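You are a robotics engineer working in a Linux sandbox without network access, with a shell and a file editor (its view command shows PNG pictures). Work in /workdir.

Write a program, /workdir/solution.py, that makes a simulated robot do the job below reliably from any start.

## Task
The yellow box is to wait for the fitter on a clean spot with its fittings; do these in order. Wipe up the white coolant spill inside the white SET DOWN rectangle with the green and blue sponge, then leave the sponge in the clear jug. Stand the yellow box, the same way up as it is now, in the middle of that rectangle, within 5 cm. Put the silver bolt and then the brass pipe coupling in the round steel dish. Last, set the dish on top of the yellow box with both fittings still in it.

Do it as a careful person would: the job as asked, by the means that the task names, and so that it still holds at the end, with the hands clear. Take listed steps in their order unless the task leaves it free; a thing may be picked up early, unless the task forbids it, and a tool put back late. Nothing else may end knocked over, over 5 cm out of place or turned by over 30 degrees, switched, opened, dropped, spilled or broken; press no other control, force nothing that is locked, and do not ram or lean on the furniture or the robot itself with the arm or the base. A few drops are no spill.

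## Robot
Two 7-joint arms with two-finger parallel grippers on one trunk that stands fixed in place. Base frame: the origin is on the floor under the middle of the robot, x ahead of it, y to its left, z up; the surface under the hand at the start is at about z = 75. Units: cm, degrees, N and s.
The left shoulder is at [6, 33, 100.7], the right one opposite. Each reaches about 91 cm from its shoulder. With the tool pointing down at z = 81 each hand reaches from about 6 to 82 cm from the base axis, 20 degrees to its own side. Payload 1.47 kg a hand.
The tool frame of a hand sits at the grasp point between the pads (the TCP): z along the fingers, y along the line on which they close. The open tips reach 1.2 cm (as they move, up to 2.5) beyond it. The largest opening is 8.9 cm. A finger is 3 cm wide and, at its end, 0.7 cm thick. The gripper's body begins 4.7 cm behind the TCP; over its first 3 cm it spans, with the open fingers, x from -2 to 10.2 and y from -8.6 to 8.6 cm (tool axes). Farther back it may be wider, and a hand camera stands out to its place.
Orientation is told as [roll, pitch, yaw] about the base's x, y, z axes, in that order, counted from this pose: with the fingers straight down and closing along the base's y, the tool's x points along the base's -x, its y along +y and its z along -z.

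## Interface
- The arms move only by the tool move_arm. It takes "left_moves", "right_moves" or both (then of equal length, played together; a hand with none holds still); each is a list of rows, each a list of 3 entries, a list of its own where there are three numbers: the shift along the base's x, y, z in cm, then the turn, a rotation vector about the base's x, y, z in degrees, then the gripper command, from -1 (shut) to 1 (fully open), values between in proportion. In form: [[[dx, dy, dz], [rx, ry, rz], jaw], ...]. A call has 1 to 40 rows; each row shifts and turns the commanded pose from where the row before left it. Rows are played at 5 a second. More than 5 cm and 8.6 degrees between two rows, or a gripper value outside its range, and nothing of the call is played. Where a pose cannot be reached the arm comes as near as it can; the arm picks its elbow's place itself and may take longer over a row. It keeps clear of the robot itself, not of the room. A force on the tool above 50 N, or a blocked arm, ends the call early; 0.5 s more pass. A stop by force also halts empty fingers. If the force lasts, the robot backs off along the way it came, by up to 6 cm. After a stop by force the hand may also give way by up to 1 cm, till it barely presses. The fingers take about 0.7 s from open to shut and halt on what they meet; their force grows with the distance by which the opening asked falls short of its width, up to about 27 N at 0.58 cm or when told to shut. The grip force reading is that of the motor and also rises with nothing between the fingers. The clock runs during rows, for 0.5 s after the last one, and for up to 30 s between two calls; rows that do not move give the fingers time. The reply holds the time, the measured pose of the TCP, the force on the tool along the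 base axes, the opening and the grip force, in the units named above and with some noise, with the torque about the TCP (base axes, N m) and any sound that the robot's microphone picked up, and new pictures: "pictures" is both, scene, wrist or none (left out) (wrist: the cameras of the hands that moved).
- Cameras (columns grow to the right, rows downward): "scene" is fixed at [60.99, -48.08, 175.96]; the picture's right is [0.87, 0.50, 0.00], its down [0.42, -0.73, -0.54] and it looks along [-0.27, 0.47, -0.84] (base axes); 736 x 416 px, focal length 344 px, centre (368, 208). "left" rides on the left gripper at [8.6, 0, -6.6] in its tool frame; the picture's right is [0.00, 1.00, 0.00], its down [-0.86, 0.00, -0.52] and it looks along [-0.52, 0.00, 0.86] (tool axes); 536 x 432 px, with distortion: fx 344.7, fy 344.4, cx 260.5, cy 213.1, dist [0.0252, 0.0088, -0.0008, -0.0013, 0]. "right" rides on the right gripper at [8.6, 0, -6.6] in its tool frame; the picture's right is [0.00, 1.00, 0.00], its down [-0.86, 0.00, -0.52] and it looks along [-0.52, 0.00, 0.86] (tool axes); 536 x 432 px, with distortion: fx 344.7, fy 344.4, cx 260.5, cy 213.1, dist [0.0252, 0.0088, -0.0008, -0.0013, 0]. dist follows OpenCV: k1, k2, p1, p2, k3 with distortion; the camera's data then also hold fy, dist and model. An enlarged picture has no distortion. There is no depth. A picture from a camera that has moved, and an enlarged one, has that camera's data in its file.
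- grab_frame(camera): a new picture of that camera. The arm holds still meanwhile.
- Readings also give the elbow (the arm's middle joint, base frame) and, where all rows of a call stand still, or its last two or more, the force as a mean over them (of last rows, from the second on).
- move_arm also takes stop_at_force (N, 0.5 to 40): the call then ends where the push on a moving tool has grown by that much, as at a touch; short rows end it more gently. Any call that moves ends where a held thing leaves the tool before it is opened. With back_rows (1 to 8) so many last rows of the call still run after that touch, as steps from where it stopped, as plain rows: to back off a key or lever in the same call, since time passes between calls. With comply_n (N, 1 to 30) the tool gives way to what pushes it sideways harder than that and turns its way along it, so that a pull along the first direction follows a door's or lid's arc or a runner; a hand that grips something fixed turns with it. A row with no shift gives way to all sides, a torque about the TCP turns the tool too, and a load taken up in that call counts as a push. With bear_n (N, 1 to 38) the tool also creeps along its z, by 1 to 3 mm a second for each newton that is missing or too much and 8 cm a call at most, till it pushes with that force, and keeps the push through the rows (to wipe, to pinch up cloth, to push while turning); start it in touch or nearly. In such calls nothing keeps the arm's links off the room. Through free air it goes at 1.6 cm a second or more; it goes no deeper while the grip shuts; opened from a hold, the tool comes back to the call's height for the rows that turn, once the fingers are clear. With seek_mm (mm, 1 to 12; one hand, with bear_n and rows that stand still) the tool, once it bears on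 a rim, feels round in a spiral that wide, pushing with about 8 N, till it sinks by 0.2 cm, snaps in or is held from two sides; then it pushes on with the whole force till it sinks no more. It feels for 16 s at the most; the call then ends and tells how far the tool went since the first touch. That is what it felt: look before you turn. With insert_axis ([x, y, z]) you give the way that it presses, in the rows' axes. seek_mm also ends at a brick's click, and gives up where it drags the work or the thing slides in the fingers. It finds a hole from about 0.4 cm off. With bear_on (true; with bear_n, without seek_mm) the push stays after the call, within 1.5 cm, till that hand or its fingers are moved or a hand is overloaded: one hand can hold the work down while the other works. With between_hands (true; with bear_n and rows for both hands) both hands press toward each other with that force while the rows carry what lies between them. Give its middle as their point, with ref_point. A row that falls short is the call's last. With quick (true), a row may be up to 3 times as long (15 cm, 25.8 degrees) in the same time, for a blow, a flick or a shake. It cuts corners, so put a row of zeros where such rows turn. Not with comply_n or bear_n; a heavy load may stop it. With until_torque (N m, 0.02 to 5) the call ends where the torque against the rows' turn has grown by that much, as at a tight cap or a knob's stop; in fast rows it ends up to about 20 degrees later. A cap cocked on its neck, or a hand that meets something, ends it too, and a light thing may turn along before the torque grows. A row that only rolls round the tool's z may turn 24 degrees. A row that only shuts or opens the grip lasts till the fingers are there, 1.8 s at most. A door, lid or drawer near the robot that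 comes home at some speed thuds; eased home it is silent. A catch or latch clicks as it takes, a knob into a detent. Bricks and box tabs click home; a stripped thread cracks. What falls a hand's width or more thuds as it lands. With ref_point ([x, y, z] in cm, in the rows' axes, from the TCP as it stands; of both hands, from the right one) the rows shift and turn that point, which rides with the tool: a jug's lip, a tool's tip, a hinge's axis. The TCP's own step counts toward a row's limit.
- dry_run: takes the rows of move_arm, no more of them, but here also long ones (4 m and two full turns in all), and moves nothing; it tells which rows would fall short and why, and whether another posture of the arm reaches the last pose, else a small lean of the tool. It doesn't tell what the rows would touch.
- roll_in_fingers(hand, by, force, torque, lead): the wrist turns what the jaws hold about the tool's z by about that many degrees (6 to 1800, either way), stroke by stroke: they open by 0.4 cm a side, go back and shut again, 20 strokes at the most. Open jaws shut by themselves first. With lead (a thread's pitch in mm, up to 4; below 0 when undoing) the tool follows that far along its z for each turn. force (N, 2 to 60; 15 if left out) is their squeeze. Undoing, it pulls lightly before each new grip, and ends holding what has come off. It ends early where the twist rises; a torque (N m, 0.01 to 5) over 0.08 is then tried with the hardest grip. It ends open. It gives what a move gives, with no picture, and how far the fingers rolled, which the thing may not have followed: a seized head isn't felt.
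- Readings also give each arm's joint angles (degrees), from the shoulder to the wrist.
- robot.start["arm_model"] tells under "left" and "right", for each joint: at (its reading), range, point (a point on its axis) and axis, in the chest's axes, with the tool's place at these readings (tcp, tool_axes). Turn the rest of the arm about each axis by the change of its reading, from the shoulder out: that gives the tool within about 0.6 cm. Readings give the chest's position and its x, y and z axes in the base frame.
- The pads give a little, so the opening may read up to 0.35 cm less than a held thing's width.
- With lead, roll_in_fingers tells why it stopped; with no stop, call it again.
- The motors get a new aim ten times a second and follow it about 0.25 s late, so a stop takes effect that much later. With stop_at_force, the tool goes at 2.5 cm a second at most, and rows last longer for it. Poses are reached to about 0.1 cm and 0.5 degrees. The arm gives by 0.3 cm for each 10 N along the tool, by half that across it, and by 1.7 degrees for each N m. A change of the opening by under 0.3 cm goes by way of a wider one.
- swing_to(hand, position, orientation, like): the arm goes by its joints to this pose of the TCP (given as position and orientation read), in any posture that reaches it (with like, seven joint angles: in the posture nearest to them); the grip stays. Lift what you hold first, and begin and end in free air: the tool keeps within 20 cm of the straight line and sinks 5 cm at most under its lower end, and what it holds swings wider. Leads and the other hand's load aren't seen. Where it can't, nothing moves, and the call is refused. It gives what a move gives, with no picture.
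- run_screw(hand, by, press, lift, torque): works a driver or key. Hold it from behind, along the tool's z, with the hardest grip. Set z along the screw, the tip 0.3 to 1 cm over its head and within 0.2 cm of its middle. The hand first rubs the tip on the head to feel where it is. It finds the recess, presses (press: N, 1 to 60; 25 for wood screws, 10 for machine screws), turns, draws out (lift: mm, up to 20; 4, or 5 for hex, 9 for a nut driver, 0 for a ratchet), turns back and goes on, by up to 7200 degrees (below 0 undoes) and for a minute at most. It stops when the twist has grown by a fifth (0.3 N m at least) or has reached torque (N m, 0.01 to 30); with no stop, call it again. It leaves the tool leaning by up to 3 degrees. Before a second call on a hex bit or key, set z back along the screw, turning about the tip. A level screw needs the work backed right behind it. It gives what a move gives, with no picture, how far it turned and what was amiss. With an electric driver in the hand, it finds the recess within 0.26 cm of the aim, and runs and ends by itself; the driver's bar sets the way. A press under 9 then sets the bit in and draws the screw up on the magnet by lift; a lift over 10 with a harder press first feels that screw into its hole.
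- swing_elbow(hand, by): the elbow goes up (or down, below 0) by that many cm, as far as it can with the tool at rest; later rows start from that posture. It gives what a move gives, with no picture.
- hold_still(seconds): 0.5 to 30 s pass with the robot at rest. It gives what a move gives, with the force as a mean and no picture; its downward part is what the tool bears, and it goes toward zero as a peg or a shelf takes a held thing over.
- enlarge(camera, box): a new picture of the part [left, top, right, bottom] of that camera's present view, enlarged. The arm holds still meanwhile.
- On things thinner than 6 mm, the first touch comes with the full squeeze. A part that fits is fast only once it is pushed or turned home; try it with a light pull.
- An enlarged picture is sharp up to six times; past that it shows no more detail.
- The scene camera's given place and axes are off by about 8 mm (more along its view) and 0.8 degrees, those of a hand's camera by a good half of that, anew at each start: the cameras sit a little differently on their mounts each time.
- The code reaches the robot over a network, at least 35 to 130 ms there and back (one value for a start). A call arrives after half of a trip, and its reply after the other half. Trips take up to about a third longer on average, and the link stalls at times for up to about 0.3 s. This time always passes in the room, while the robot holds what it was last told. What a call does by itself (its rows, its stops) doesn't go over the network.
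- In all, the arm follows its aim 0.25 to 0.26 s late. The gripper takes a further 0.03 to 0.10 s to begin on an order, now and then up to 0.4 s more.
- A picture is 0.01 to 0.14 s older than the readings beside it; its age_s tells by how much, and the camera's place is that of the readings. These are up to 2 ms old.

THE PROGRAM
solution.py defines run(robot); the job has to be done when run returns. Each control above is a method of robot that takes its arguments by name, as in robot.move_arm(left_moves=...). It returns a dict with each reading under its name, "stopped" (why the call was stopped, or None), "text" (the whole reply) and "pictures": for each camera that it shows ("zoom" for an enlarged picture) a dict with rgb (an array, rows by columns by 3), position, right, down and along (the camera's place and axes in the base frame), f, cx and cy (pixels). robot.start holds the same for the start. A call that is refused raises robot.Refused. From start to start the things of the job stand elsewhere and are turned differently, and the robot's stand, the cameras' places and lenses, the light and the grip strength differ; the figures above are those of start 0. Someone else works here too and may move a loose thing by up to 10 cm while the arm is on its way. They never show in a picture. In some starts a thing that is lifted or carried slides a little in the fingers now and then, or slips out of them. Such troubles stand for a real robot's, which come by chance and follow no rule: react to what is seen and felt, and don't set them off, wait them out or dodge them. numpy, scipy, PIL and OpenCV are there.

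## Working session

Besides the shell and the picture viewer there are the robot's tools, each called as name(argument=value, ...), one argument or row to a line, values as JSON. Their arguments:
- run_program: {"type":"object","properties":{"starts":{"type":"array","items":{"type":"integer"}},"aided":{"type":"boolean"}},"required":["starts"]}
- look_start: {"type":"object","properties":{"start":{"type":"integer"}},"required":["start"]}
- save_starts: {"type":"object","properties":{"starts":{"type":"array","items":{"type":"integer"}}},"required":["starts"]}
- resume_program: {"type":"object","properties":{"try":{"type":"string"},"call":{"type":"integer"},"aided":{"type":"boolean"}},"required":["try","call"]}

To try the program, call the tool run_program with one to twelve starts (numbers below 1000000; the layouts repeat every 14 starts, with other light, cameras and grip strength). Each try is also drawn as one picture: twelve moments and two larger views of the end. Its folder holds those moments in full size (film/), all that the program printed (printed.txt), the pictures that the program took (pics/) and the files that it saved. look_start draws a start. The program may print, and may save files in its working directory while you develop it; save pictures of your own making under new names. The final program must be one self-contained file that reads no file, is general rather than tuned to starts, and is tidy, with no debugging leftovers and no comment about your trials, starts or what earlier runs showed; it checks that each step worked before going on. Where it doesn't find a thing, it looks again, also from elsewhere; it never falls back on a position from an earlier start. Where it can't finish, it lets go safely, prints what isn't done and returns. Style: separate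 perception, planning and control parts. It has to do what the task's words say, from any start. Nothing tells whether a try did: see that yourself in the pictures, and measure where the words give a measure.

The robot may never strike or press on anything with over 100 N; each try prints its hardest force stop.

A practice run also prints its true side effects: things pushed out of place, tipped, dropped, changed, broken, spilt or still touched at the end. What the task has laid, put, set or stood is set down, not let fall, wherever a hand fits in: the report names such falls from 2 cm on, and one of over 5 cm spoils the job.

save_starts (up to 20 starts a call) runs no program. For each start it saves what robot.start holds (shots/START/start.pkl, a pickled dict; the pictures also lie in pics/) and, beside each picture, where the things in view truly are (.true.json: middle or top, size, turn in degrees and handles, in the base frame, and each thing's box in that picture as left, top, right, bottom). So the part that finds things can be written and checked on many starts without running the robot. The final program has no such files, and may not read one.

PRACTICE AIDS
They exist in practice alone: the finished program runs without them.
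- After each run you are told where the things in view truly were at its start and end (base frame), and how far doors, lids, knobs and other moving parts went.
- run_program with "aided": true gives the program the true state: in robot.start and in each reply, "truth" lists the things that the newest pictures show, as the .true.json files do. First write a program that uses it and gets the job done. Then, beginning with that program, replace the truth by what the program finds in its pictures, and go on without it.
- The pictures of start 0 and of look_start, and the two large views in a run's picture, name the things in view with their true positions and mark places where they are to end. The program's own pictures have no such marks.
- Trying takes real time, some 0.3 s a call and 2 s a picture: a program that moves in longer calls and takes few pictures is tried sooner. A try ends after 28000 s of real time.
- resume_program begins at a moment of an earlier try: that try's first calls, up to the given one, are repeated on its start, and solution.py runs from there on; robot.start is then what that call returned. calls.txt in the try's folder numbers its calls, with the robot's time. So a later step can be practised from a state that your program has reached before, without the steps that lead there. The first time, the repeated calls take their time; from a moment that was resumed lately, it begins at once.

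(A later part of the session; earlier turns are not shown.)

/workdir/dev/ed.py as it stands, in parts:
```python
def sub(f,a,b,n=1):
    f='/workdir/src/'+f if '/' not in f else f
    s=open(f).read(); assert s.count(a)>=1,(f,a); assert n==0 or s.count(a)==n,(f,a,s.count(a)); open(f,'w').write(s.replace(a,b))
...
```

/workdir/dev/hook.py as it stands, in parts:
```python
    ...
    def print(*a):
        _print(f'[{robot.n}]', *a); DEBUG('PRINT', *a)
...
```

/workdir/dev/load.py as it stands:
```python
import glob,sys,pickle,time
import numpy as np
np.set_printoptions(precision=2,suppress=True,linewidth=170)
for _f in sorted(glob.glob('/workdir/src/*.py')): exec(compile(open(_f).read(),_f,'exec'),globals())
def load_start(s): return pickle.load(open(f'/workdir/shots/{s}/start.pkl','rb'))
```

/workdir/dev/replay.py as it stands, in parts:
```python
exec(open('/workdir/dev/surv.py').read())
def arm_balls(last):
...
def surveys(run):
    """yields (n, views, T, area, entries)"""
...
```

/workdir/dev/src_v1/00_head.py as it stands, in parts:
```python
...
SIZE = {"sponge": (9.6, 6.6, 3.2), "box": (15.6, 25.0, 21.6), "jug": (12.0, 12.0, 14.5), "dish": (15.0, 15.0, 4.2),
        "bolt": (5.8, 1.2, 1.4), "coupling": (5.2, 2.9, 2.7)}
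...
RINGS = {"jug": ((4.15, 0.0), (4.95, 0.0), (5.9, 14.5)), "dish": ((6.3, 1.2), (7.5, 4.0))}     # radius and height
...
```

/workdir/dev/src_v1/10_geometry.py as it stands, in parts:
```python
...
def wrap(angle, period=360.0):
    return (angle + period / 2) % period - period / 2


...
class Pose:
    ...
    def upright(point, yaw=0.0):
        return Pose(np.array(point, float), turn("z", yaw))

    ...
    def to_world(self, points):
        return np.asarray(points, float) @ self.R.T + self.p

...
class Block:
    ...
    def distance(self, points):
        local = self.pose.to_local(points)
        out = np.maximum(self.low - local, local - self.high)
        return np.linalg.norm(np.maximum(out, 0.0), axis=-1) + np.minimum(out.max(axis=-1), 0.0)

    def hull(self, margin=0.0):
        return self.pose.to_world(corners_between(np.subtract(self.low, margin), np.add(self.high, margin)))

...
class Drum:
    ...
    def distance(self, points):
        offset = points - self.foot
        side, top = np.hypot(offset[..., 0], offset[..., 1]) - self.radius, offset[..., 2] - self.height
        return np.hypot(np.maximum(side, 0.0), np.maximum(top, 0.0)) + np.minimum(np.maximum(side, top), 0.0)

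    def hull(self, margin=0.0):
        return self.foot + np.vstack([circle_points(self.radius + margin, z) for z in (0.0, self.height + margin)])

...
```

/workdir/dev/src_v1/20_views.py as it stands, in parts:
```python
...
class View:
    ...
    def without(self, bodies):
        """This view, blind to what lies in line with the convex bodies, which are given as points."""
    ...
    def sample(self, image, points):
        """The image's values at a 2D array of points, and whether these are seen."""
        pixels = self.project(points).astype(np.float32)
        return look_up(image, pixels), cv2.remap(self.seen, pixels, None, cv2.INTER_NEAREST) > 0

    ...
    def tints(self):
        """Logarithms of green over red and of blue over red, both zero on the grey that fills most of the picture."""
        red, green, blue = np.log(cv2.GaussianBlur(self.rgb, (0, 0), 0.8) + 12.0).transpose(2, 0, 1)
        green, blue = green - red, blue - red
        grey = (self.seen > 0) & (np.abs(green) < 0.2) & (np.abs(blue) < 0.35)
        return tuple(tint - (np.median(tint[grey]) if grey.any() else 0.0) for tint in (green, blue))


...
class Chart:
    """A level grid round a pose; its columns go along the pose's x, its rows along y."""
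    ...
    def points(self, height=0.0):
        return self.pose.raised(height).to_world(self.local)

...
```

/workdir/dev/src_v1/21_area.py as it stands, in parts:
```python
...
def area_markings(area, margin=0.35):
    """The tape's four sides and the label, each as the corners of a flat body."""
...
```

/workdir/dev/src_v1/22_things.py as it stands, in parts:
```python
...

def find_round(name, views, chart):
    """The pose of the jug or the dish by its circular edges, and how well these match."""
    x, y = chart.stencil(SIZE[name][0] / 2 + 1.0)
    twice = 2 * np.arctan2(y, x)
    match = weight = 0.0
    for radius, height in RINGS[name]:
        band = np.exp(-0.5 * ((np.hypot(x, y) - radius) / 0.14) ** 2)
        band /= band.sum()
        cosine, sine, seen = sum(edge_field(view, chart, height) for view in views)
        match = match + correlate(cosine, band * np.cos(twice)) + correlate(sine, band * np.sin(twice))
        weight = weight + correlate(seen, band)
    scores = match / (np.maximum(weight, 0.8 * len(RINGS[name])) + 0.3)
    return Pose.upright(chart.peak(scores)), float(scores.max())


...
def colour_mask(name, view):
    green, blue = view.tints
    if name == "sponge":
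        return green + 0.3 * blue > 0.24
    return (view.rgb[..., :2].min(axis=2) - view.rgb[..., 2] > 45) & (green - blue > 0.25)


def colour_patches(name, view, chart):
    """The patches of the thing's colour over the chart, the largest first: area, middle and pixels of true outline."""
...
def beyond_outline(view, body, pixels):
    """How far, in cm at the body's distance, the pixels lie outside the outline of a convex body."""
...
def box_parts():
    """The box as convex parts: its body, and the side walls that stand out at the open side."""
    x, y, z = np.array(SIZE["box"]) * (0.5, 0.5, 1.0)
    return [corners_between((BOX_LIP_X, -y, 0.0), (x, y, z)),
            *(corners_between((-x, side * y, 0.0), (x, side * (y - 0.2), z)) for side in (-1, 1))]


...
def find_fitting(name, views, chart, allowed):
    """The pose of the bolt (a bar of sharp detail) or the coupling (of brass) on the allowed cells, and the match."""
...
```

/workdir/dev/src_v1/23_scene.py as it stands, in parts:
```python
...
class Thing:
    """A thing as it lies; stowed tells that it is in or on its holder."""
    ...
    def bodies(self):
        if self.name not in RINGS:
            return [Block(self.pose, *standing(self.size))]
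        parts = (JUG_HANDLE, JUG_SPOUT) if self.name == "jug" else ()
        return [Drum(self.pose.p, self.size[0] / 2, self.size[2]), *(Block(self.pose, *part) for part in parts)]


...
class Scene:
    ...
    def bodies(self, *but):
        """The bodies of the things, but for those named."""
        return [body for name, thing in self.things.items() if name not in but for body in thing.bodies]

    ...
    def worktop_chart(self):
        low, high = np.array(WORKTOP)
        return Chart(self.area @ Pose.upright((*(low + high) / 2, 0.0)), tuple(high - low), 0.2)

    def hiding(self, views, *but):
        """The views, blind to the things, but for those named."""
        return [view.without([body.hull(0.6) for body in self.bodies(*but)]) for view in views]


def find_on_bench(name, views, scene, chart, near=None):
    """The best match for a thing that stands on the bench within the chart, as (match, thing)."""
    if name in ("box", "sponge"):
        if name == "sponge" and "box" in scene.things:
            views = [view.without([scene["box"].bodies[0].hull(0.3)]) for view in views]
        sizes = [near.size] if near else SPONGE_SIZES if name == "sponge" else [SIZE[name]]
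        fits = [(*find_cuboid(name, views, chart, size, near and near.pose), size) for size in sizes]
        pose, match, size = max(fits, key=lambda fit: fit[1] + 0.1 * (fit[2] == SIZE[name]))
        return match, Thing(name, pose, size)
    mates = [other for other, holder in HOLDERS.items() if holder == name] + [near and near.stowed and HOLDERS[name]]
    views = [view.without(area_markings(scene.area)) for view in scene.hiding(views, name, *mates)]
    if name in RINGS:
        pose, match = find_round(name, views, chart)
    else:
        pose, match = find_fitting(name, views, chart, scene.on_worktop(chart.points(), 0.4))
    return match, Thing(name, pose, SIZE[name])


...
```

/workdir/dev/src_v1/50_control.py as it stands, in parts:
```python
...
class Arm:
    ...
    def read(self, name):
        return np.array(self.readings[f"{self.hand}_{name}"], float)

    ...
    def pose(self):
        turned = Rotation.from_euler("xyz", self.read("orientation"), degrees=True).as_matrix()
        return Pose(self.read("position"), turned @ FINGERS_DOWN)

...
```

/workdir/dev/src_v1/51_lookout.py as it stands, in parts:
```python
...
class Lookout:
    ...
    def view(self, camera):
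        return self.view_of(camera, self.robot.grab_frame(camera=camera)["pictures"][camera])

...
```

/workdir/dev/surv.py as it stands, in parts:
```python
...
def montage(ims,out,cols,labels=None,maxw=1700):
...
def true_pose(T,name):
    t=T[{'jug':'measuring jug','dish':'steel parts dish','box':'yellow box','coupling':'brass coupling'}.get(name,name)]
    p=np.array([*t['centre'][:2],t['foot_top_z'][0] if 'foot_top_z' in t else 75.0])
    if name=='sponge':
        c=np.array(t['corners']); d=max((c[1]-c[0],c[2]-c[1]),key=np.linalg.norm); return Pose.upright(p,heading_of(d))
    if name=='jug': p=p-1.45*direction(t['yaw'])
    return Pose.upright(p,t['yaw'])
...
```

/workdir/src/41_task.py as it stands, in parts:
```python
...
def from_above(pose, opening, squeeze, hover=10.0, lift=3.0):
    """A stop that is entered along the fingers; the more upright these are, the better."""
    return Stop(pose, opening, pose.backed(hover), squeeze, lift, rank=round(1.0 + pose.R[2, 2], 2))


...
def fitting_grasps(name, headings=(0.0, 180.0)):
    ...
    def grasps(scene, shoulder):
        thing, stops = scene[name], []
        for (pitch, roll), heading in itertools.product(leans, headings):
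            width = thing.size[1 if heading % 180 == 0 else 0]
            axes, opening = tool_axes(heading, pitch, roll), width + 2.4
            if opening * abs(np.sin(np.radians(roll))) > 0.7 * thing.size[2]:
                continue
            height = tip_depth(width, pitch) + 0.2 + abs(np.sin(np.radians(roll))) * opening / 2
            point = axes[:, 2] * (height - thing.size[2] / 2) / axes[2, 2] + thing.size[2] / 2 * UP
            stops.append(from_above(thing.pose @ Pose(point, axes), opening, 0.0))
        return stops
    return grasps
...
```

```bash
cd /workdir && grep -n '#\|TRUTH' runs/020_start73/trace.txt | cut -c1-330 | head -80; cat dev/surv.py; ls runs/020_start73 runs/020_start73/pics | head -60
```

```text
13:   # scene box 0.97@[62.0,-32.9] sponge 0.97@[50.4,3.6] dish 0.60@[38.3,-28.4] /0.18@[48.9,-31.2] jug 0.41@[42.8,22.8] coupling 0.82@[35.8,4.6] /-0.00@[30.3,-36.4] bolt 0.68@[45.9,-13.4] /0.20@[33.1,-29.0]
18:   # undone ['spill', 'sponge', 'box', 'bolt', 'coupling', 'dish'] spill 1462
19:   # errand sponge wipe left [50.4  3.6 78.4] [  34.   27.   -0.  114.    0.   40. -104.]
23:   # again (last [50.4, 3.6]) sponge 1.00@[50.3,3.6]
29:      TRUTH sponge [50.4, 3.6, 76.6] -> [50.4, 3.7, 79.1] yaw None tilt None
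32:      TRUTH sponge [50.4, 3.7, 79.1] -> [66.0, 1.8, 78.1] yaw None tilt None
34:      TRUTH sponge [66.0, 1.8, 78.1] -> [66.0, 1.7, 76.6] yaw None tilt None
36:      TRUTH sponge [66.0, 1.7, 76.6] -> [69.2, 12.9, 76.6] yaw None tilt None
38:      TRUTH sponge [69.2, 12.9, 76.6] -> [66.0, 1.8, 76.6] yaw None tilt None
40:      TRUTH sponge [66.0, 1.8, 76.6] -> [65.9, 1.7, 78.8] yaw None tilt None
43:      TRUTH sponge [65.9, 1.7, 78.8] -> [64.1, -6.2, 78.7] yaw None tilt None
46:      TRUTH sponge [64.2, -6.1, 78.8] -> [64.2, -6.2, 76.7] yaw None tilt None
61:   # scene box 0.97@[61.9,-32.9] sponge 0.93@[64.1,-6.4] dish 0.60@[38.3,-28.4] /0.18@[48.8,-31.4] jug 0.41@[42.9,22.8] coupling 0.82@[35.9,4.7] /0.00@[30.2,-36.4] bolt 0.64@[45.9,-13.4] /0.18@[33.3,-29.4]
63:   # undone ['sponge', 'box', 'bolt', 'coupling', 'dish'] spill 0
64:   # errand sponge jug right [59.5 -6.4 77.8] [  30.   32.    5.  122. -133.   45.  157.]
68:   # again (last [64.1, -6.4]) sponge 1.00@[64.2,-6.3]
73:      TRUTH sponge [64.1, -6.2, 76.6] -> [64.6, -6.3, 76.6] yaw None tilt None
75:      TRUTH sponge [64.6, -6.3, 76.6] -> [64.7, -6.4, 79.0] yaw None tilt None
78:      TRUTH sponge [64.7, -6.3, 79.1] -> [42.1, 23.4, 95.9] yaw None tilt None
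81:   # again (last [42.8, 22.8]) jug 0.30@[42.8,22.9]
84:      TRUTH sponge [42.1, 23.6, 95.9] -> [42.0, 23.5, 81.3] yaw None tilt None
86:      TRUTH sponge [42.0, 23.5, 81.3] -> [42.7, 22.9, 80.1] yaw None tilt None
100:   # scene box 0.97@[61.9,-32.9] sponge 0.83@[42.8,22.8] dish 0.59@[38.3,-28.4] /0.18@[48.8,-31.4] jug 0.33@[42.8,22.6] coupling 0.82@[35.8,4.7] /0.00@[30.3,-36.4] bolt 0.65@[46.0,-13.6] /0.21@[33.3,-29.2]
102:   # undone ['box', 'bolt', 'coupling', 'dish'] spill 0
103:   # errand box lay right [ 58.7 -34.9  96.5] [-29.   5.   9. 146. 128.  70. 112.]
112:      TRUTH yellow box [62.0, -32.8, 85.8] -> [61.8, -32.8, 87.3] yaw 0.0 tilt 1
115:      TRUTH yellow box [61.8, -32.7, 87.3] -> [64.2, -5.9, 87.3] yaw 8.0 tilt 1
118:      TRUTH yellow box [64.2, -5.9, 87.3] -> [64.3, -6.0, 85.8] yaw 8.0 tilt 0
133:   # scene box 0.52@[64.4,-6.8] sponge 0.83@[42.8,22.8] dish 0.60@[38.3,-28.4] jug 0.33@[42.8,22.6] coupling 0.83@[35.9,4.7] /-0.00@[30.2,-36.4] bolt 0.66@[46.0,-13.6] /0.19@[33.6,-30.2]
149:   # scene box 0.60@[64.3,-6.1] sponge 0.92@[42.7,22.7] dish 0.60@[38.3,-28.4] /0.20@[63.3,-12.7] jug 0.37@[60.6,-14.1] coupling 0.85@[35.9,4.7] /0.00@[30.3,-36.4] bolt 0.71@[46.1,-13.5] /0.15@[33.5,-30.0]
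154:   # undone ['sponge', 'box', 'bolt', 'coupling', 'dish'] spill 0
155:   # errand sponge lay left [42.7 22.7 84.8] [  16.   -6.   -0.  145.    0.   41. -115.]
159:   # again (last [42.7, 22.7]) sponge 0.89@[42.7,22.6]
166:   # PRINT Setback: the fingers met something on the way to the sponge.
177:   # scene box 0.50@[64.5,-7.4] sponge 0.82@[42.8,22.8] dish 0.60@[38.3,-28.4] jug 0.32@[42.7,22.6] coupling 0.81@[35.9,4.7] /-0.00@[30.2,-36.4] bolt 0.66@[45.9,-13.4] /0.17@[33.5,-30.0]
193:   # scene box 0.58@[64.3,-6.1] sponge 0.93@[42.7,22.7] dish 0.59@[38.3,-28.4] /0.21@[63.4,-12.7] jug 0.36@[60.5,-13.8] coupling 0.84@[35.8,4.6] /-0.00@[30.3,-36.4] bolt 0.73@[46.0,-13.6] /0.14@[33.5,-30.0]
195:   # undone ['sponge', 'box', 'bolt', 'coupling', 'dish'] spill 0
196:   # errand sponge lay left [42.7 22.7 84.8] [ 16.  -6.  -0. 145.   0.  41.  65.]
200:   # again (last [42.7, 22.7]) sponge 0.89@[42.9,22.8]
207:   # PRINT Setback: the fingers met something on the way to the sponge.
218:   # scene box 0.64@[64.3,-6.1] sponge 0.82@[42.8,22.8] dish 0.59@[38.3,-28.4] /0.21@[63.4,-12.6] jug 0.31@[42.7,22.7] coupling 0.80@[35.8,4.7] /-0.00@[30.3,-36.4] bolt 0.72@[45.9,-13.4] /0.19@[33.4,-29.8]
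223:   # undone ['box', 'bolt', 'coupling', 'dish'] spill 0
224:   # errand box lay right [60.8 -4.6 96.5] [  53.   25.   -7.  117. -107.   74. -125.]
233:      TRUTH yellow box [64.3, -6.0, 85.8] -> [63.9, -6.0, 87.1] yaw 8.0 tilt 2
236:      TRUTH yellow box [64.2, -6.0, 87.2] -> [65.9, 12.0, 87.3] yaw 1.0 tilt 1
239:      TRUTH yellow box [65.9, 12.0, 87.3] -> [66.0, 12.0, 85.8] yaw 0.0 tilt 0
254:   # scene box 0.88@[66.1,11.8] sponge 0.82@[42.8,22.8] dish 0.58@[38.3,-28.4] /0.18@[53.7,18.4] jug 0.32@[42.7,22.7] coupling 0.85@[35.9,4.7] /-0.00@[30.3,-36.4] bolt 0.66@[45.9,-13.4] /0.19@[33.2,-29.1]
256:   # undone ['bolt', 'coupling', 'dish'] spill 0
257:   # errand bolt dish right [ 45.4 -11.4  78.4] [ 48.  27.  -6. 116. -33.  62. -54.]
261:   # again (last [45.9, -13.4]) bolt 0.46@[47.0,-15.2]
264:   # PRINT Setback: the bolt isn't where it was.
275:   # scene box 0.88@[66.1,11.8] sponge 0.83@[42.8,22.8] dish 0.61@[38.3,-28.4] /0.17@[53.6,18.4] jug 0.31@[42.7,22.7] coupling 0.86@[35.9,4.7] /-0.00@[30.2,-36.4] bolt 0.65@[45.9,-13.4] /0.20@[33.2,-29.2]
277:   # undone ['bolt', 'coupling', 'dish'] spill 0
278:   # errand bolt dish right [ 47.5 -14.6  78.4] [   8.   31.    4.  109.   26.   69. -131.]
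282:   # again (last [45.9, -13.4]) bolt 0.60@[45.9,-13.3]
287:      TRUTH bolt [45.9, -13.3, 75.9] -> [46.1, -13.7, 76.0] yaw 132.0 tilt 4
289:      TRUTH bolt [46.1, -13.7, 76.0] -> [46.1, -13.6, 79.0] yaw 132.0 tilt 4
292:      TRUTH bolt [46.1, -13.6, 79.0] -> [35.8, -30.4, 81.9] yaw 132.0 tilt 4
295:   # again (last [38.3, -28.4]) dish 0.34@[38.4,-28.2]
298:      TRUTH bolt [35.9, -30.4, 81.9] -> [35.8, -30.3, 77.4] yaw 131.0 tilt 3
313:   # scene box 0.88@[66.1,11.8] sponge 0.79@[42.8,22.8] dish 0.60@[38.3,-28.4] /0.18@[53.7,18.4] jug 0.32@[42.7,22.7] coupling 0.84@[35.8,4.7] /-0.00@[30.3,-36.4] bolt 0.20@[58.6,42.9] /0.63@[35.9,-30.4]
315:   # undone ['coupling', 'dish'] spill 0
316:   # errand coupling dish left [35.5  5.6 78.6] [ 59.   5. -10. 151.  74.   9. -63.]
320:   # again (last [35.8, 4.7]) coupling 0.76@[35.6,4.7]
324:      TRUTH brass coupling [35.6, 4.9, 76.4] -> [43.6, 4.7, 76.4] yaw 146.0 tilt 0
332:   # PRINT Setback: the coupling isn't in the hand.
343:   # scene box 0.87@[66.1,11.8] sponge 0.83@[42.8,22.8] dish 0.60@[38.3,-28.4] /0.19@[53.7,18.3] jug 0.31@[42.7,22.7] coupling 0.73@[43.8,4.5] /-0.00@[30.2,-36.4] bolt 0.20@[58.6,40.3] /0.64@[35.9,-30.3]
345:   # undone ['coupling', 'dish'] spill 0
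346:   # errand coupling dish left [44.8  3.1 78.7] [42. 47. -0. 80. -7. 90.  6.]
350:   # again (last [43.8, 4.5]) coupling 0.78@[44.7,3.9]
356:      TRUTH brass coupling [43.5, 4.6, 76.4] -> [43.5, 4.7, 79.4] yaw 144.0 tilt 0
359:      TRUTH brass coupling [43.5, 4.7, 79.4] -> [40.0, -28.7, 82.4] yaw -82.0 tilt 0
362:   # again (last [38.3, -28.4]) dish 0.45@[38.2,-28.4]
365:      TRUTH brass coupling [40.0, -28.7, 82.4] -> [40.2, -28.9, 77.8] yaw -82.0 tilt 0
380:   # scene box 0.87@[66.1,11.8] sponge 0.81@[42.8,22.9] dish 0.61@[38.3,-28.4] /0.18@[53.6,18.4] jug 0.32@[42.7,22.7] coupling 0.01@[57.4,4.2] /0.79@[40.2,-28.9] bolt 0.19@[58.6,40.2] /0.69@[35.8,-30.3]
382:   # undone ['dish'] spill 0
383:   # errand dish box right [ 33.8 -22.6  79. ] [ 32. -11.  -5. 164. -44.  30.  28.]
387:   # again (last [38.3, -28.4]) dish 0.53@[38.4,-28.5]
393:      TRUTH bolt [35.8, -30.1, 77.3] -> [35.7, -30.0, 80.1] yaw 130.0 tilt 1
394:      TRUTH steel parts dish [38.2, -28.2, 77.1] -> [38.1, -28.1, 79.9] yaw -116.0 tilt 1
exec(open('/workdir/dev/load.py').read())
def load_log(path):
    L=pickle.load(open(path,'rb'))
    for e in L:
        e['pic']['rgb']=cv2.imdecode(e['pic'].pop('png'),1)
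    return L
def survey(s):
    return load_log(glob.glob(f'/workdir/runs/00[78]_start{s}/log.pkl')[0])
def montage(ims,out,cols,labels=None,maxw=1700):
    w=max(i.shape[1] for i in ims); h=max(i.shape[0] for i in ims)
    rows=(len(ims)+cols-1)//cols
    M=np.zeros((h*rows,w*cols,3),np.uint8)
    for k,i in enumerate(ims):
        if i.ndim==2: i=np.dstack([i]*3)
        i=np.ascontiguousarray(np.clip(i,0,255).astype(np.uint8))
        if labels: cv2.putText(i,str(labels[k]),(4,14),0,0.5,(255,0,255),1,cv2.LINE_AA)
        M[(k//cols)*h:(k//cols)*h+i.shape[0],(k%cols)*w:(k%cols)*w+i.shape[1]]=i
    if M.shape[1]>maxw: M=cv2.resize(M,(maxw,M.shape[0]*maxw//M.shape[1]),interpolation=cv2.INTER_AREA)
    cv2.imwrite(out,M[:,:,::-1])

MOUNT=Pose(np.array([8.6,0,-6.6]),np.column_stack([[0,1,0],[-.857,0,-.515],[-.515,0,.857]]))
def entry_view(e,C=None,gap=FULL_GAP):
    p=e['pic']; cam=Pose(np.array(p['position']),np.column_stack([p['right'],p['down'],p['along']]))
    return View.of(e['cam'],p,C[e['cam']] if C else NO_CORRECTION).without_balls(place_balls(cam@MOUNT.inverse(),hand_balls(gap)))
def survey_views(s,L=None):
    L=L or survey(s); E={e['tag']+(e['cam'][0] if e['tag']=='start' else ''):e for e in L if e['cam']!='scene'}
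    T=L[-1]['T']; vs=[entry_view(E[k]) for k in ('L1','R1','L2','R2')]
    area,C=fit_area(vs,Pose.upright(T['fixture table set-down area']['top']))
    return {k:entry_view(e,C) for k,e in E.items()},T,area
def true_pose(T,name):
    t=T[{'jug':'measuring jug','dish':'steel parts dish','box':'yellow box','coupling':'brass coupling'}.get(name,name)]
    p=np.array([*t['centre'][:2],t['foot_top_z'][0] if 'foot_top_z' in t else 75.0])
    if name=='sponge':
        c=np.array(t['corners']); d=max((c[1]-c[0],c[2]-c[1]),key=np.linalg.norm); return Pose.upright(p,heading_of(d))
    if name=='jug': p=p-1.45*direction(t['yaw'])
    return Pose.upright(p,t['yaw'])
def true_scene(T):
    return Scene(Pose.upright(T['fixture table set-down area']['top']),{n:Thing(n,true_pose(T,n),SIZE[n]) for n in SIZE})
def scene_error(sc,T):
    o=''
    for n in SIZE:
        if n not in sc.things: o+=f'| {n} MISSING '; continue
        t=sc[n]; tp=true_pose(T,n); o+=f"| {n}{'*' if t.stowed else ''} {(t.pose.p-tp.p)[:2]} {0 if n=='dish' else wrap(t.pose.yaw-tp.yaw,360 if n=='jug' else 180):.0f} "
    return o
_st=load_start(0)
_chest=Pose(np.array(_st['chest position'],float),np.array(_st['chest axes'],float).T)
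MODELS={h:ArmModel(_st['arm_model'][h],_chest) for h in HANDS}
import json
def layout_scene(k):
    for f in glob.glob(f'/workdir/runs/*_start*/log.pkl'):
        s=int(f.split('start')[1].split('/')[0])
        if s%14==k and s>=100 and int(f.split('runs/')[1][:3])<=8:
            L=pickle.load(open(f,'rb')); T=L[-1]['T'] if isinstance(L[-1],dict) and 'T' in L[-1] else None
            if T: return true_scene(T)
try: LAY=pickle.load(open('/workdir/dev/layouts.pkl','rb'))
except Exception: LAY=None
runs/020_start73:
calls.txt
film
film.png
log.pkl
pics
printed.txt
solution.py
trace.txt

runs/020_start73/pics:
000_left.json
000_left.png
000_right.json
000_right.png
000_scene.json
000_scene.png
005_left.json
005_left.png
007_left.json
007_left.png
011_right.json
011_right.png
014_right.json
014_right.png
018_left.json
018_left.png
020_scene.json
020_scene.png
024_left.json
024_left.png
051_left.json
051_left.png
054_left.json
054_left.png
058_right.json
058_right.png
060_right.json
060_right.png
063_scene.json
063_scene.png
067_right.json
067_right.png
078_right.json
078_right.png
088_left.json
088_left.png
090_left.json
090_left.png
094_right.json
094_right.png
096_right.json
096_right.png
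099_scene.json
099_scene.png
103_scene.json
103_scene.png
106_scene.json
106_scene.png
120_left.json
```

```bash
cd /workdir && cat dev/load.py | head -30; cat src/20_views.py; cat > /tmp/a.py <<'E'
exec(open('/workdir/dev/replay.py').read())
for n,views,T,area,g,C in surveys('020_start73'):
    print(n,len(views),[e['n'] for e in g])
    if 115<n<130:
        ims=[]
        box=Thing('box',true_pose(T,'box'),SIZE['box'])
        for v in views:
            im=v.rgb.copy()
            m=colour_mask('box',v)&(v.seen>0)
            im[v.seen==0]//=3
            ch=Scene(area,{}).worktop_chart()
            for a,mid,out in colour_patches('box',v,ch)[:1]:
                e=np.min([beyond_outline(v,box.pose.to_world(p),out) for p in box_parts()],axis=0)
                for q,d in zip(out,e): cv2.circle(im,tuple(int(x) for x in q),1,(0,255,0) if abs(d)<0.4 else (255,0,0),-1)
            ims.append(im)
        montage(ims,'v/a.png',4)
E
python3 /tmp/a.py
```

```text
import glob,sys,pickle,time
import numpy as np
np.set_printoptions(precision=2,suppress=True,linewidth=170)
for _f in sorted(glob.glob('/workdir/src/*.py')): exec(compile(open(_f).read(),_f,'exec'),globals())
def load_start(s): return pickle.load(open(f'/workdir/shots/{s}/start.pkl','rb'))


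# ======================================================================================================
# Perception: pictures and their top-down maps
# ======================================================================================================

NO_CORRECTION = Pose(np.zeros(3), np.eye(3))


@dataclass(frozen=True, eq=False)
class View:
    """An undistorted picture. Its camera's axes are right, down and along; seen is where the robot isn't."""
    hand: str
    rgb: np.ndarray
    lens: np.ndarray
    camera: Pose
    seen: np.ndarray

    @staticmethod
    def of(hand, picture, correction=NO_CORRECTION):
        lens = np.array([[picture["f"], 0.0, picture["cx"]], [0.0, picture.get("fy", picture["f"]), picture["cy"]],
                         [0.0, 0.0, 1.0]])
        size, distortion = picture["rgb"].shape[1::-1], np.array(picture.get("dist", np.zeros(5)))
        source = cv2.initUndistortRectifyMap(lens, distortion, None, lens, size, cv2.CV_32FC2)[0]
        rgb = look_up(picture["rgb"].astype(np.float32), source)
        seen = np.all((source > 2) & (source < np.array(size) - 3), axis=2).astype(np.uint8)
        axes = Rotation.from_matrix(np.column_stack([picture[axis] for axis in ("right", "down", "along")]))
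        return View(hand, rgb, lens, Pose(np.array(picture["position"], float), axes.as_matrix()) @ correction, seen)

    def corrected(self, correction):
        return replace(self, camera=self.camera @ correction)

    def without(self, bodies):
        """This view, blind to what lies in line with the convex bodies, which are given as points."""
        seen = self.seen.copy()
        for points in bodies:
            depth = self.camera.to_local(points)[:, 2:] - 1.0
            front = depth[:, 0] > 0
            if front.any():
                part = depth[front, None] / (depth[front, None] - depth[~front])
                cut = points[front, None] + part * (points[~front] - points[front, None])
                pixels = self.project(np.vstack([points[front], cut.reshape(-1, 3)]))
                cv2.fillConvexPoly(seen, cv2.convexHull(pixels.astype(np.int32)), 0)
        return replace(self, seen=seen)

    def without_balls(self, balls):
        apart = np.linalg.norm(balls[:, :3] - self.camera.p, axis=1) > balls[:, 3] + 2.0
        return self.without([ball[:3] + (ball[3] + 0.6) * SPHERE_POINTS for ball in balls[apart]])

    def project(self, points):
        pixels = self.camera.to_local(points) @ self.lens.T
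        return pixels[..., :2] / np.maximum(pixels[..., 2:], 0.1)

    def on_plane(self, pixels, z):
        """The points at that height which the pixels show."""
        rays = np.insert(np.asarray(pixels, float), 2, 1.0, axis=-1) @ np.linalg.inv(self.lens).T @ self.camera.R.T
        return self.camera.p + rays * (z - self.camera.p[2]) / np.minimum(rays[..., 2:], -1e-3)

    def sample(self, image, points):
        """The image's values at a 2D array of points, and whether these are seen."""
        pixels = self.project(points).astype(np.float32)
        return look_up(image, pixels), cv2.remap(self.seen, pixels, None, cv2.INTER_NEAREST) > 0

    @cached_property
    def light(self):
        """Logarithm of the brightness, so that differences are contrasts."""
        return np.log(self.rgb.mean(axis=2) + 12.0)

    @cached_property
    def tints(self):
        """Logarithms of green over red and of blue over red, both zero on the grey that fills most of the picture."""
        red, green, blue = np.log(cv2.GaussianBlur(self.rgb, (0, 0), 0.8) + 12.0).transpose(2, 0, 1)
        green, blue = green - red, blue - red
        grey = (self.seen > 0) & (np.abs(green) < 0.2) & (np.abs(blue) < 0.35)
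        return tuple(tint - (np.median(tint[grey]) if grey.any() else 0.0) for tint in (green, blue))


@dataclass(frozen=True, eq=False)
class Chart:
    """A level grid round a pose; its columns go along the pose's x, its rows along y."""
    pose: Pose
    size: tuple
    cell: float

    @cached_property
    def local(self):
        xs, ys = (self.cell * np.arange(-n, n + 1) for n in np.ceil(np.array(self.size) / 2 / self.cell))
        return np.dstack([*np.meshgrid(xs, ys), np.zeros((len(ys), len(xs)))])

    def points(self, height=0.0):
        return self.pose.raised(height).to_world(self.local)

    def cells(self, length):
        """The odd number of cells that spans the length."""
        return 2 * int(round(length / self.cell / 2)) + 1

    def stencil(self, radius):
        """The x and y of a square of cells that reaches as far as the radius."""
        steps = self.cell * np.arange(-np.ceil(radius / self.cell), np.ceil(radius / self.cell) + 1)
        return np.meshgrid(steps, steps)

    def peak(self, scores):
        """The place of the highest score, to a part of a cell."""
        row, column = np.unravel_index(np.argmax(scores), scores.shape)
        shift = np.zeros(3)
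        lines = scores[row, max(column - 1, 0):column + 2], scores[max(row - 1, 0):row + 2, column]
        for axis, line in enumerate(lines):
            if len(line) == 3:
                shift[axis] = (line[2] - line[0]) / (2 * (2 * line[1] - line[0] - line[2]) + 1e-9)
        return self.pose.to_world(self.local[row, column] + self.cell * shift)


def look_up(image, pixels):
    return cv2.remap(image, pixels, None, cv2.INTER_LINEAR, borderMode=cv2.BORDER_REPLICATE)


def correlate(image, kernel):
    return cv2.filter2D(image.astype(np.float32), -1, kernel.astype(np.float32), borderType=cv2.BORDER_CONSTANT)


def mean_under(kernel, values, weights, least=0.5):
    """Weighted mean of the values under the kernel at each cell; it fades where little has any weight."""
    return correlate(values * weights, kernel) / np.maximum(correlate(weights, kernel), least * kernel.sum())


def brighter_than_around(image, cells):
    disc = cv2.getStructuringElement(cv2.MORPH_ELLIPSE, (cells, cells))
    return cv2.morphologyEx(image, cv2.MORPH_TOPHAT, disc)
4 5 [4, 6, 9, 11, 14]
40 4 [40, 42, 45, 47]
69 4 [69, 71, 74, 76]
96 11 [96, 98, 101, 103, 106, 108, 111, 113, 116, 118, 121]
134 10 [134, 136, 139, 141, 144, 146, 149, 151, 154, 156]
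169 5 [169, 171, 174, 176, 179]
199 4 [199, 201, 204, 206]
215 4 [215, 217, 220, 222]
244 4 [244, 246, 249, 251]
268 4 [268, 270, 273, 275]
297 4 [297, 299, 302, 304]
325 4 [325, 327, 330, 332]
```

```bash
cd /workdir && sed -i 's/if 115<n<130/if n==96/' /tmp/a.py && python3 /tmp/a.py >/dev/null
```

```text
(no output)
```

View /workdir/v/a.png

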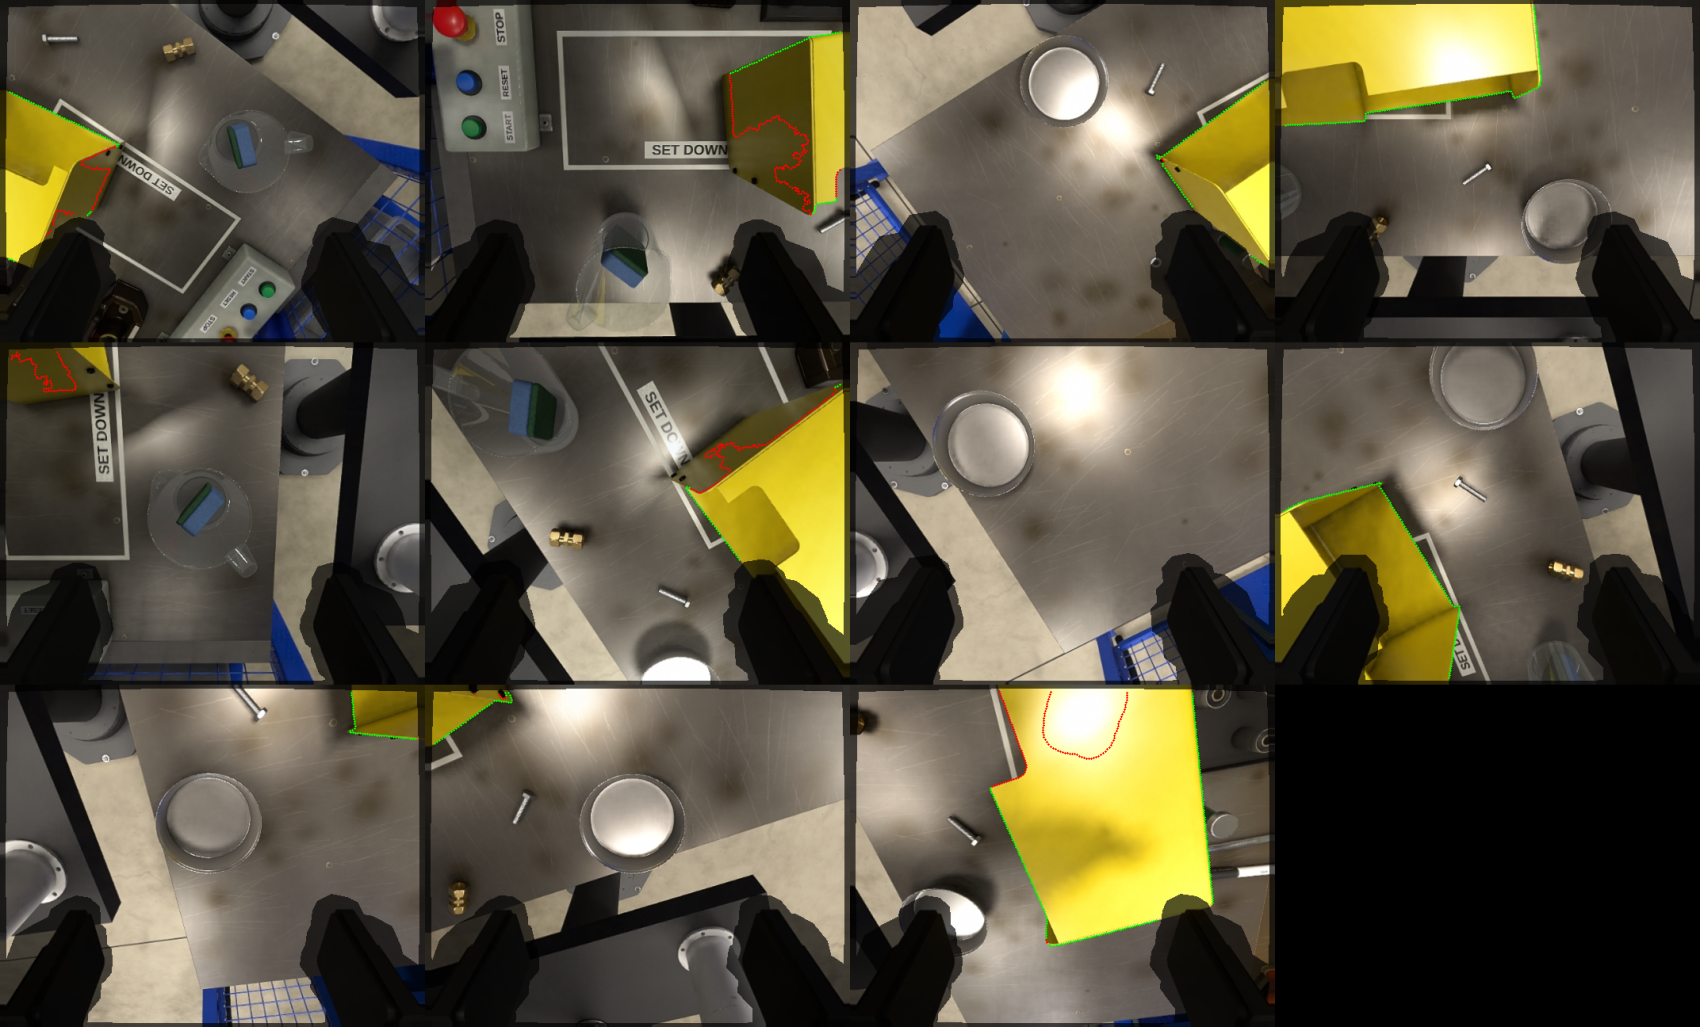

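```bash
cd /workdir && ls -d runs/*/log.pkl | wc -l; ls -d runs/*/log.pkl | cut -d/ -f2 | cut -c1-3 | uniq -c; nproc; cat > /tmp/b.py <<'E'
exec(open('/workdir/dev/replay.py').read())
for n,views,T,area,g,C in surveys('020_start73'):
    if n!=96: continue
    box=Thing('box',true_pose(T,'box'),SIZE['box'])
    for v in views:
        inside=(v.without([box.bodies[0].hull(-0.8)]).seen<v.seen)
        ring=(v.without([box.bodies[0].hull(6.0)]).seen<v.without([box.bodies[0].hull(0.8)]).seen)
        d=v.rgb[...,:2].min(axis=2)-v.rgb[...,2]; t=v.tints[0]-v.tints[1]
        if inside.sum()>100: print('in d',np.percentile(d[inside],[1,5,20]),'t',np.percentile(t[inside],[1,5,20]),' ring d',np.percentile(d[ring],[90,99,99.9]),'t',np.percentile(t[ring],[90,99,99.9]))
    sc=Scene(area,{'box':box,'dish':Thing('dish',true_pose(T,'dish'),SIZE['dish'])})
    vs=[view.without(area_markings(area)) for view in sc.hiding(views[:10])]
    ch=Chart(Pose.upright((60.6,-14.1,75)),(20,20),0.1)
    ims=[]
    for h in (0,14.5):
        for v in vs:
            im,seen=v.sample(v.rgb,ch.points(h)); im[~seen]=(60,0,60); 
            for r,hh in RINGS['jug']:
                if hh==h: cv2.circle(im,(100,100),int(r*10),(0,255,0),1)
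            ims.append(im)
    montage(ims,'v/a.png',10)
E
python3 /tmp/b.py
```

```text
93
      1 005
      1 007
     12 008
      1 009
      4 010
      8 011
     10 012
      8 013
     12 014
     12 015
     12 016
      6 019
      6 020
2
in d [11.19 38.92 49.94] t [0.1  0.46 0.83]  ring d [15.09 17.   18.  ] t [0.06 0.1  0.12]
in d [17.   38.19 44.19] t [0.03 0.5  0.77]  ring d [14.   16.   17.08] t [0.05 0.08 0.12]
in d [14.35 84.39 90.57] t [0.16 0.73 0.8 ]  ring d [22.5  25.2  27.97] t [0.04 0.07 0.26]
in d [ 0.   15.04 84.68] t [-0.11 -0.04  0.32]  ring d [16.   21.91 23.  ] t [0.04 0.09 0.15]
in d [10.1  34.23 40.99] t [0.12 0.43 0.67]  ring d [12.16 15.54 16.29] t [0.1  0.14 0.16]
in d [15.12 36.   98.33] t [0.14 0.39 0.74]  ring d [15.   19.4  21.41] t [0.06 0.26 0.46]
in d [16.62 56.4  80.13] t [0.26 1.03 1.26]  ring d [18.97 28.   31.15] t [0.04 0.1  0.12]
in d [10.65 23.93 73.57] t [0.11 0.54 1.5 ]  ring d [19.5  26.11 27.9 ] t [0.06 0.1  0.12]
in d [ 9.   10.   87.14] t [0.06 0.09 1.07]  ring d [19.75 24.   26.69] t [0.05 0.08 0.09]
in d [ 0.   10.94 37.44] t [-0.11 -0.01  0.09]  ring d [19.1 27.  30. ] t [0.08 0.25 0.55]
```

View /workdir/v/a.png

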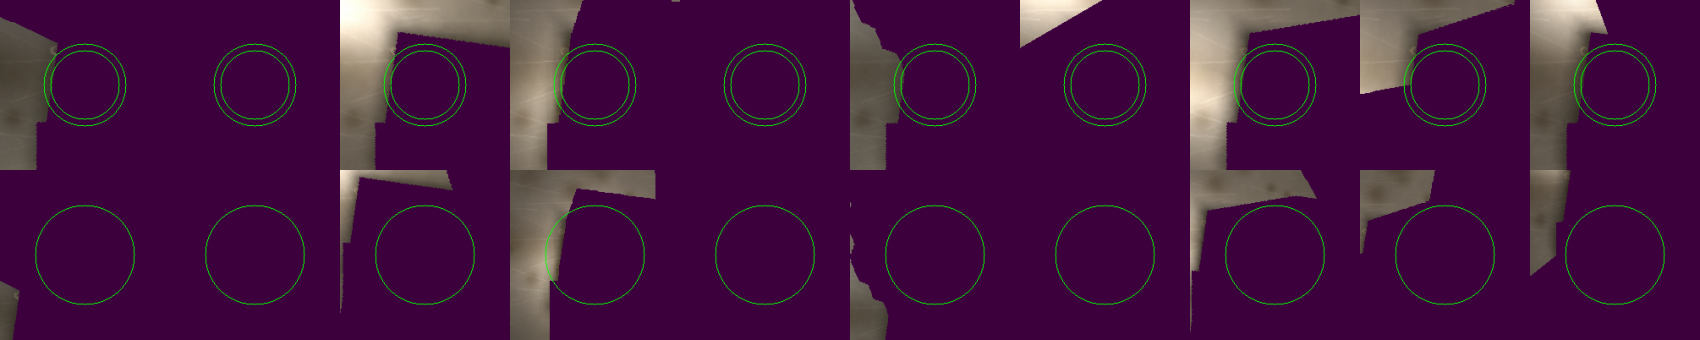

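```bash
cd /workdir && cp -r src dev/src_v2a && python3 - <<'E'
exec(open('dev/ed.py').read())
sub('22_things.py','''def find_round(name, views, chart):
    """The pose of the jug or the dish by its circular edges, and how well these match."""''','''def find_round(name, views, chart, allowed=True):
    """The pose of the jug or the dish on the allowed cells by its circular edges, and how well these match."""''')
sub('22_things.py','''    scores = match / (np.maximum(weight''','''    scores = allowed * match / (np.maximum(weight''')
sub('22_things.py','''    return (view.rgb[..., :2].min(axis=2) - view.rgb[..., 2] > 45) & (green - blue > 0.25)''',
'''    yellow = view.rgb[..., :2].min(axis=2) - view.rgb[..., 2]
    return ((yellow > 45) & (green - blue > 0.25)) | ((yellow > 22) & (green - blue > 0.55))     # lit or shaded''')
sub('23_scene.py','''        pose, match = find_round(name, views, chart)
    else:
        pose, match = find_fitting(name, views, chart, scene.on''','''        apart = [body.distance(chart.points(1.0)) > 0.5 * SIZE[name][0] - 2.0 for body in scene.bodies(name, *mates)]
        pose, match = find_round(name, views, chart, np.all(apart, axis=0))
    else:
        pose, match = find_fitting(name, views, chart, scene.on''')
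sub('41_task.py','''            stops.append(from_above(thing.pose @ Pose(point, axes), opening, 0.0))
''','''            stop = from_above(thing.pose @ Pose(point, axes), opening, 0.0)
            stops.append(replace(stop, rank=stop.rank + 0.3) if pitch and roll else stop)     # such a grip is unsure
''')
E
sed -n '/class Block/,/^def /p' src/10_geometry.py | head -70
cat > /tmp/reg.py <<'E'
import sys,glob,pickle
SRC=sys.argv[1]
_l=open('/workdir/dev/load.py').read().replace('/workdir/src/',SRC+'/')
_s=open('/workdir/dev/surv.py').read().replace("exec(open('/workdir/dev/load.py').read())",'exec(_l)')
exec(open('/workdir/dev/replay.py').read().replace("exec(open('/workdir/dev/surv.py').read())",'exec(_s)'))
cv2.setNumThreads(1)
out=[]
for f in sorted(glob.glob('/workdir/runs/0[12]*/log.pkl')):
    run=f.split('/')[-2]
    if run[:3] not in ('015','016','019','020'): continue
    try:
      for n,views,T,area,g,C in surveys(run):
        sc=Scene(area,{}); m,t=find_on_bench('box',views[:4],sc,sc.worktop_chart())
        tp=true_pose(T,'box')
        out.append((run,n,m,*(t.pose.p-tp.p)[:2],wrap(t.pose.yaw-tp.yaw,180)))
    except Exception as e: print(run,repr(e))
pickle.dump(out,open(sys.argv[2],'wb'))
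E
export OMP_NUM_THREADS=1; (time python3 /tmp/reg.py /workdir/dev/src_v2a /tmp/old.pkl) & python3 /tmp/reg.py /workdir/src /tmp/new.pkl; wait
python3 - <<'E'
import pickle,numpy as np
np.set_printoptions(precision=2,suppress=True,linewidth=170)
o,n=[pickle.load(open(f'/tmp/{k}.pkl','rb')) for k in('old','new')]
for L in (o,n):
    A=np.array([r[2:] for r in L]); print(len(A),'match',np.percentile(A[:,0],[0,1,5,25,50]),'err',np.percentile(np.hypot(A[:,1],A[:,2]),[50,90,99,100]),'yaw',np.percentile(abs(A[:,3]),[50,90,99,100]))
for a,b in zip(o,n):
    if b[2]<a[2]-0.04 or b[2]<0.7 or np.hypot(*b[3:5])>0.7: print(a[:2],np.array(a[2:]),np.array(b[2:]))
E
```

```text
class Block:
    """A cuboid between two corners in the frame of a pose."""
    pose: Pose
    low: tuple
    high: tuple

    def distance(self, points):
        local = self.pose.to_local(points)
        out = np.maximum(self.low - local, local - self.high)
        return np.linalg.norm(np.maximum(out, 0.0), axis=-1) + np.minimum(out.max(axis=-1), 0.0)

    def hull(self, margin=0.0):
        return self.pose.to_world(corners_between(np.subtract(self.low, margin), np.add(self.high, margin)))

    def surface(self):
        sides = [np.linspace(a, b, int((b - a) / 3.0) + 2) for a, b in zip(self.low, self.high)]
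        points = np.array(list(itertools.product(*sides)))
        return self.pose.to_world(points[np.any((points == self.low) | (points == self.high), axis=1)])


@dataclass(frozen=True, eq=False)
class Drum:
    """An upright cylinder."""
    foot: np.ndarray
    radius: float
    height: float

    def distance(self, points):
        offset = points - self.foot
        side, top = np.hypot(offset[..., 0], offset[..., 1]) - self.radius, offset[..., 2] - self.height
        return np.hypot(np.maximum(side, 0.0), np.maximum(top, 0.0)) + np.minimum(np.maximum(side, top), 0.0)

    def hull(self, margin=0.0):
        return self.foot + np.vstack([circle_points(self.radius + margin, z) for z in (0.0, self.height + margin)])

    def surface(self):
        return np.vstack([self.hull(), self.foot + circle_points(self.radius / 2, 0.0)])


@dataclass(frozen=True, eq=False)
class Balls:
    """A body made of balls (x, y, z, radius)."""
    balls: np.ndarray

    def distance(self, points):
        apart = np.linalg.norm(points[..., None, :] - self.balls[:, :3], axis=-1)
        return (apart - self.balls[:, 3]).min(axis=-1)


def place_balls(pose, balls):
318 match [0.5  0.61 0.65 0.84 0.88] err [0.14 0.24 0.35 1.43] yaw [0.25 0.64 0.91 0.98]
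318 match [0.62 0.65 0.68 0.85 0.88] err [0.16 0.25 0.36 0.38] yaw [0.3  0.83 1.22 1.47]
('015_start33', 231) [ 0.7  -0.15  0.02  0.58] [ 0.66 -0.16  0.07  0.63]
('015_start44', 259) [ 0.69 -0.05 -0.   -0.21] [ 0.68 -0.07  0.01 -0.14]
('015_start49', 265) [ 0.7  -0.18 -0.08 -0.08] [ 0.69 -0.21 -0.09 -0.2 ]
('015_start50', 209) [ 0.68 -0.05 -0.08  0.19] [ 0.69 -0.07 -0.05  0.2 ]
('015_start51', 40) [ 0.94 -0.16  0.03 -0.6 ] [ 0.88 -0.23 -0.03 -1.09]
('015_start51', 69) [ 0.96 -0.16  0.02 -0.73] [ 0.91 -0.25 -0.03 -1.05]
('015_start51', 206) [ 0.7  -0.04  0.08  0.14] [ 0.69 -0.05  0.1   0.16]
('015_start53', 4) [ 0.91 -0.1  -0.07  0.49] [ 0.87 -0.17 -0.08  0.17]
('015_start53', 69) [ 0.84 -0.12 -0.06  0.57] [ 0.8  -0.14 -0.06  0.53]
('015_start53', 206) [ 0.69 -0.11  0.06 -0.12] [ 0.69 -0.13  0.07 -0.06]
('015_start54', 4) [ 0.68  0.02 -0.14 -0.11] [ 0.68  0.01 -0.13 -0.1 ]
('015_start54', 29) [ 0.61 -0.06 -0.1   0.16] [ 0.62 -0.07 -0.11  0.21]
('015_start54', 62) [ 0.65 -0.04 -0.12 -0.08] [ 0.66 -0.05 -0.13  0.24]
('015_start54', 91) [ 0.63 -0.05 -0.12 -0.13] [ 0.64 -0.07 -0.12  0.18]
('015_start54', 204) [ 0.64  0.09 -0.06  0.07] [ 0.66  0.06 -0.03  0.1 ]
('015_start55', 182) [ 0.64 -0.15  0.02 -0.3 ] [ 0.69 -0.17  0.05 -0.26]
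('015_start58', 40) [ 0.69 -0.06 -0.14  0.  ] [ 0.7  -0.08 -0.17 -0.4 ]
('015_start58', 199) [ 0.66 -0.07  0.08  0.4 ] [ 0.66 -0.09  0.09  0.45]
('016_start59', 4) [ 0.67 -0.1  -0.   -0.33] [ 0.69 -0.1  -0.   -0.26]
('016_start59', 181) [ 0.69 -0.07 -0.09  0.02] [ 0.69 -0.08 -0.07  0.03]
('016_start60', 214) [ 0.7  -0.1  -0.06  0.46] [ 0.7  -0.13 -0.03  0.46]
('016_start61', 231) [ 0.63 -0.02  0.06 -0.1 ] [ 0.67 -0.06  0.1   0.07]
('016_start62', 233) [ 0.68 -0.08  0.02  0.55] [ 0.68 -0.09  0.07  0.65]
('016_start63', 210) [ 0.69 -0.14  0.01 -0.6 ] [ 0.69 -0.18  0.02 -0.71]
('016_start64', 209) [ 0.64 -0.1   0.04 -0.36] [ 0.69 -0.13  0.07 -0.31]
('016_start65', 69) [ 0.84 -0.16 -0.08 -0.78] [ 0.78 -0.34 -0.09 -1.47]
('016_start68', 255) [ 0.62 -0.07 -0.16 -0.19] [ 0.68 -0.09 -0.13 -0.22]
('016_start69', 182) [0.68 0.06 0.02 0.24] [0.69 0.03 0.07 0.22]
('019_start200', 236) [ 0.67  0.03 -0.01 -0.29] [ 0.67  0.02  0.   -0.27]
('019_start210', 225) [ 0.67 -0.06 -0.04 -0.13] [ 0.67 -0.08 -0.01 -0.15]
('019_start214', 40) [ 0.7  -0.06 -0.12  0.14] [ 0.7  -0.07 -0.13  0.1 ]
('019_start214', 69) [ 0.64 -0.04 -0.16  0.01] [ 0.65 -0.05 -0.16  0.04]
('019_start214', 182) [ 0.7   0.01 -0.05  0.17] [ 0.7  -0.   -0.02  0.24]
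('020_start73', 325) [ 0.68 -0.02 -0.18  0.28] [ 0.68 -0.04 -0.15  0.32]
('020_start75', 281) [ 0.64 -0.1  -0.1  -0.53] [ 0.69 -0.11 -0.08 -0.54]
('020_start76', 40) [ 0.95 -0.13 -0.06 -0.64] [ 0.91 -0.18 -0.08 -0.86]
('020_start76', 261) [ 0.67 -0.11  0.05  0.58] [ 0.67 -0.13  0.1   0.64]
('020_start77', 236) [ 0.69 -0.15 -0.07  0.23] [ 0.69 -0.19 -0.04  0.01]
('020_start84', 34) [ 0.66 -0.05 -0.11  0.14] [ 0.65 -0.05 -0.11  0.18]
('020_start84', 67) [ 0.64 -0.05 -0.07  0.13] [ 0.64 -0.05 -0.07  0.15]
('020_start84', 96) [ 0.66 -0.08 -0.04  0.17] [ 0.65 -0.06 -0.05  0.27]
('020_start84', 260) [ 0.69  0.   -0.1  -0.43] [ 0.68  0.   -0.1  -0.42]
real	1m45.957s
user	1m43.949s
sys	0m0.826s
```

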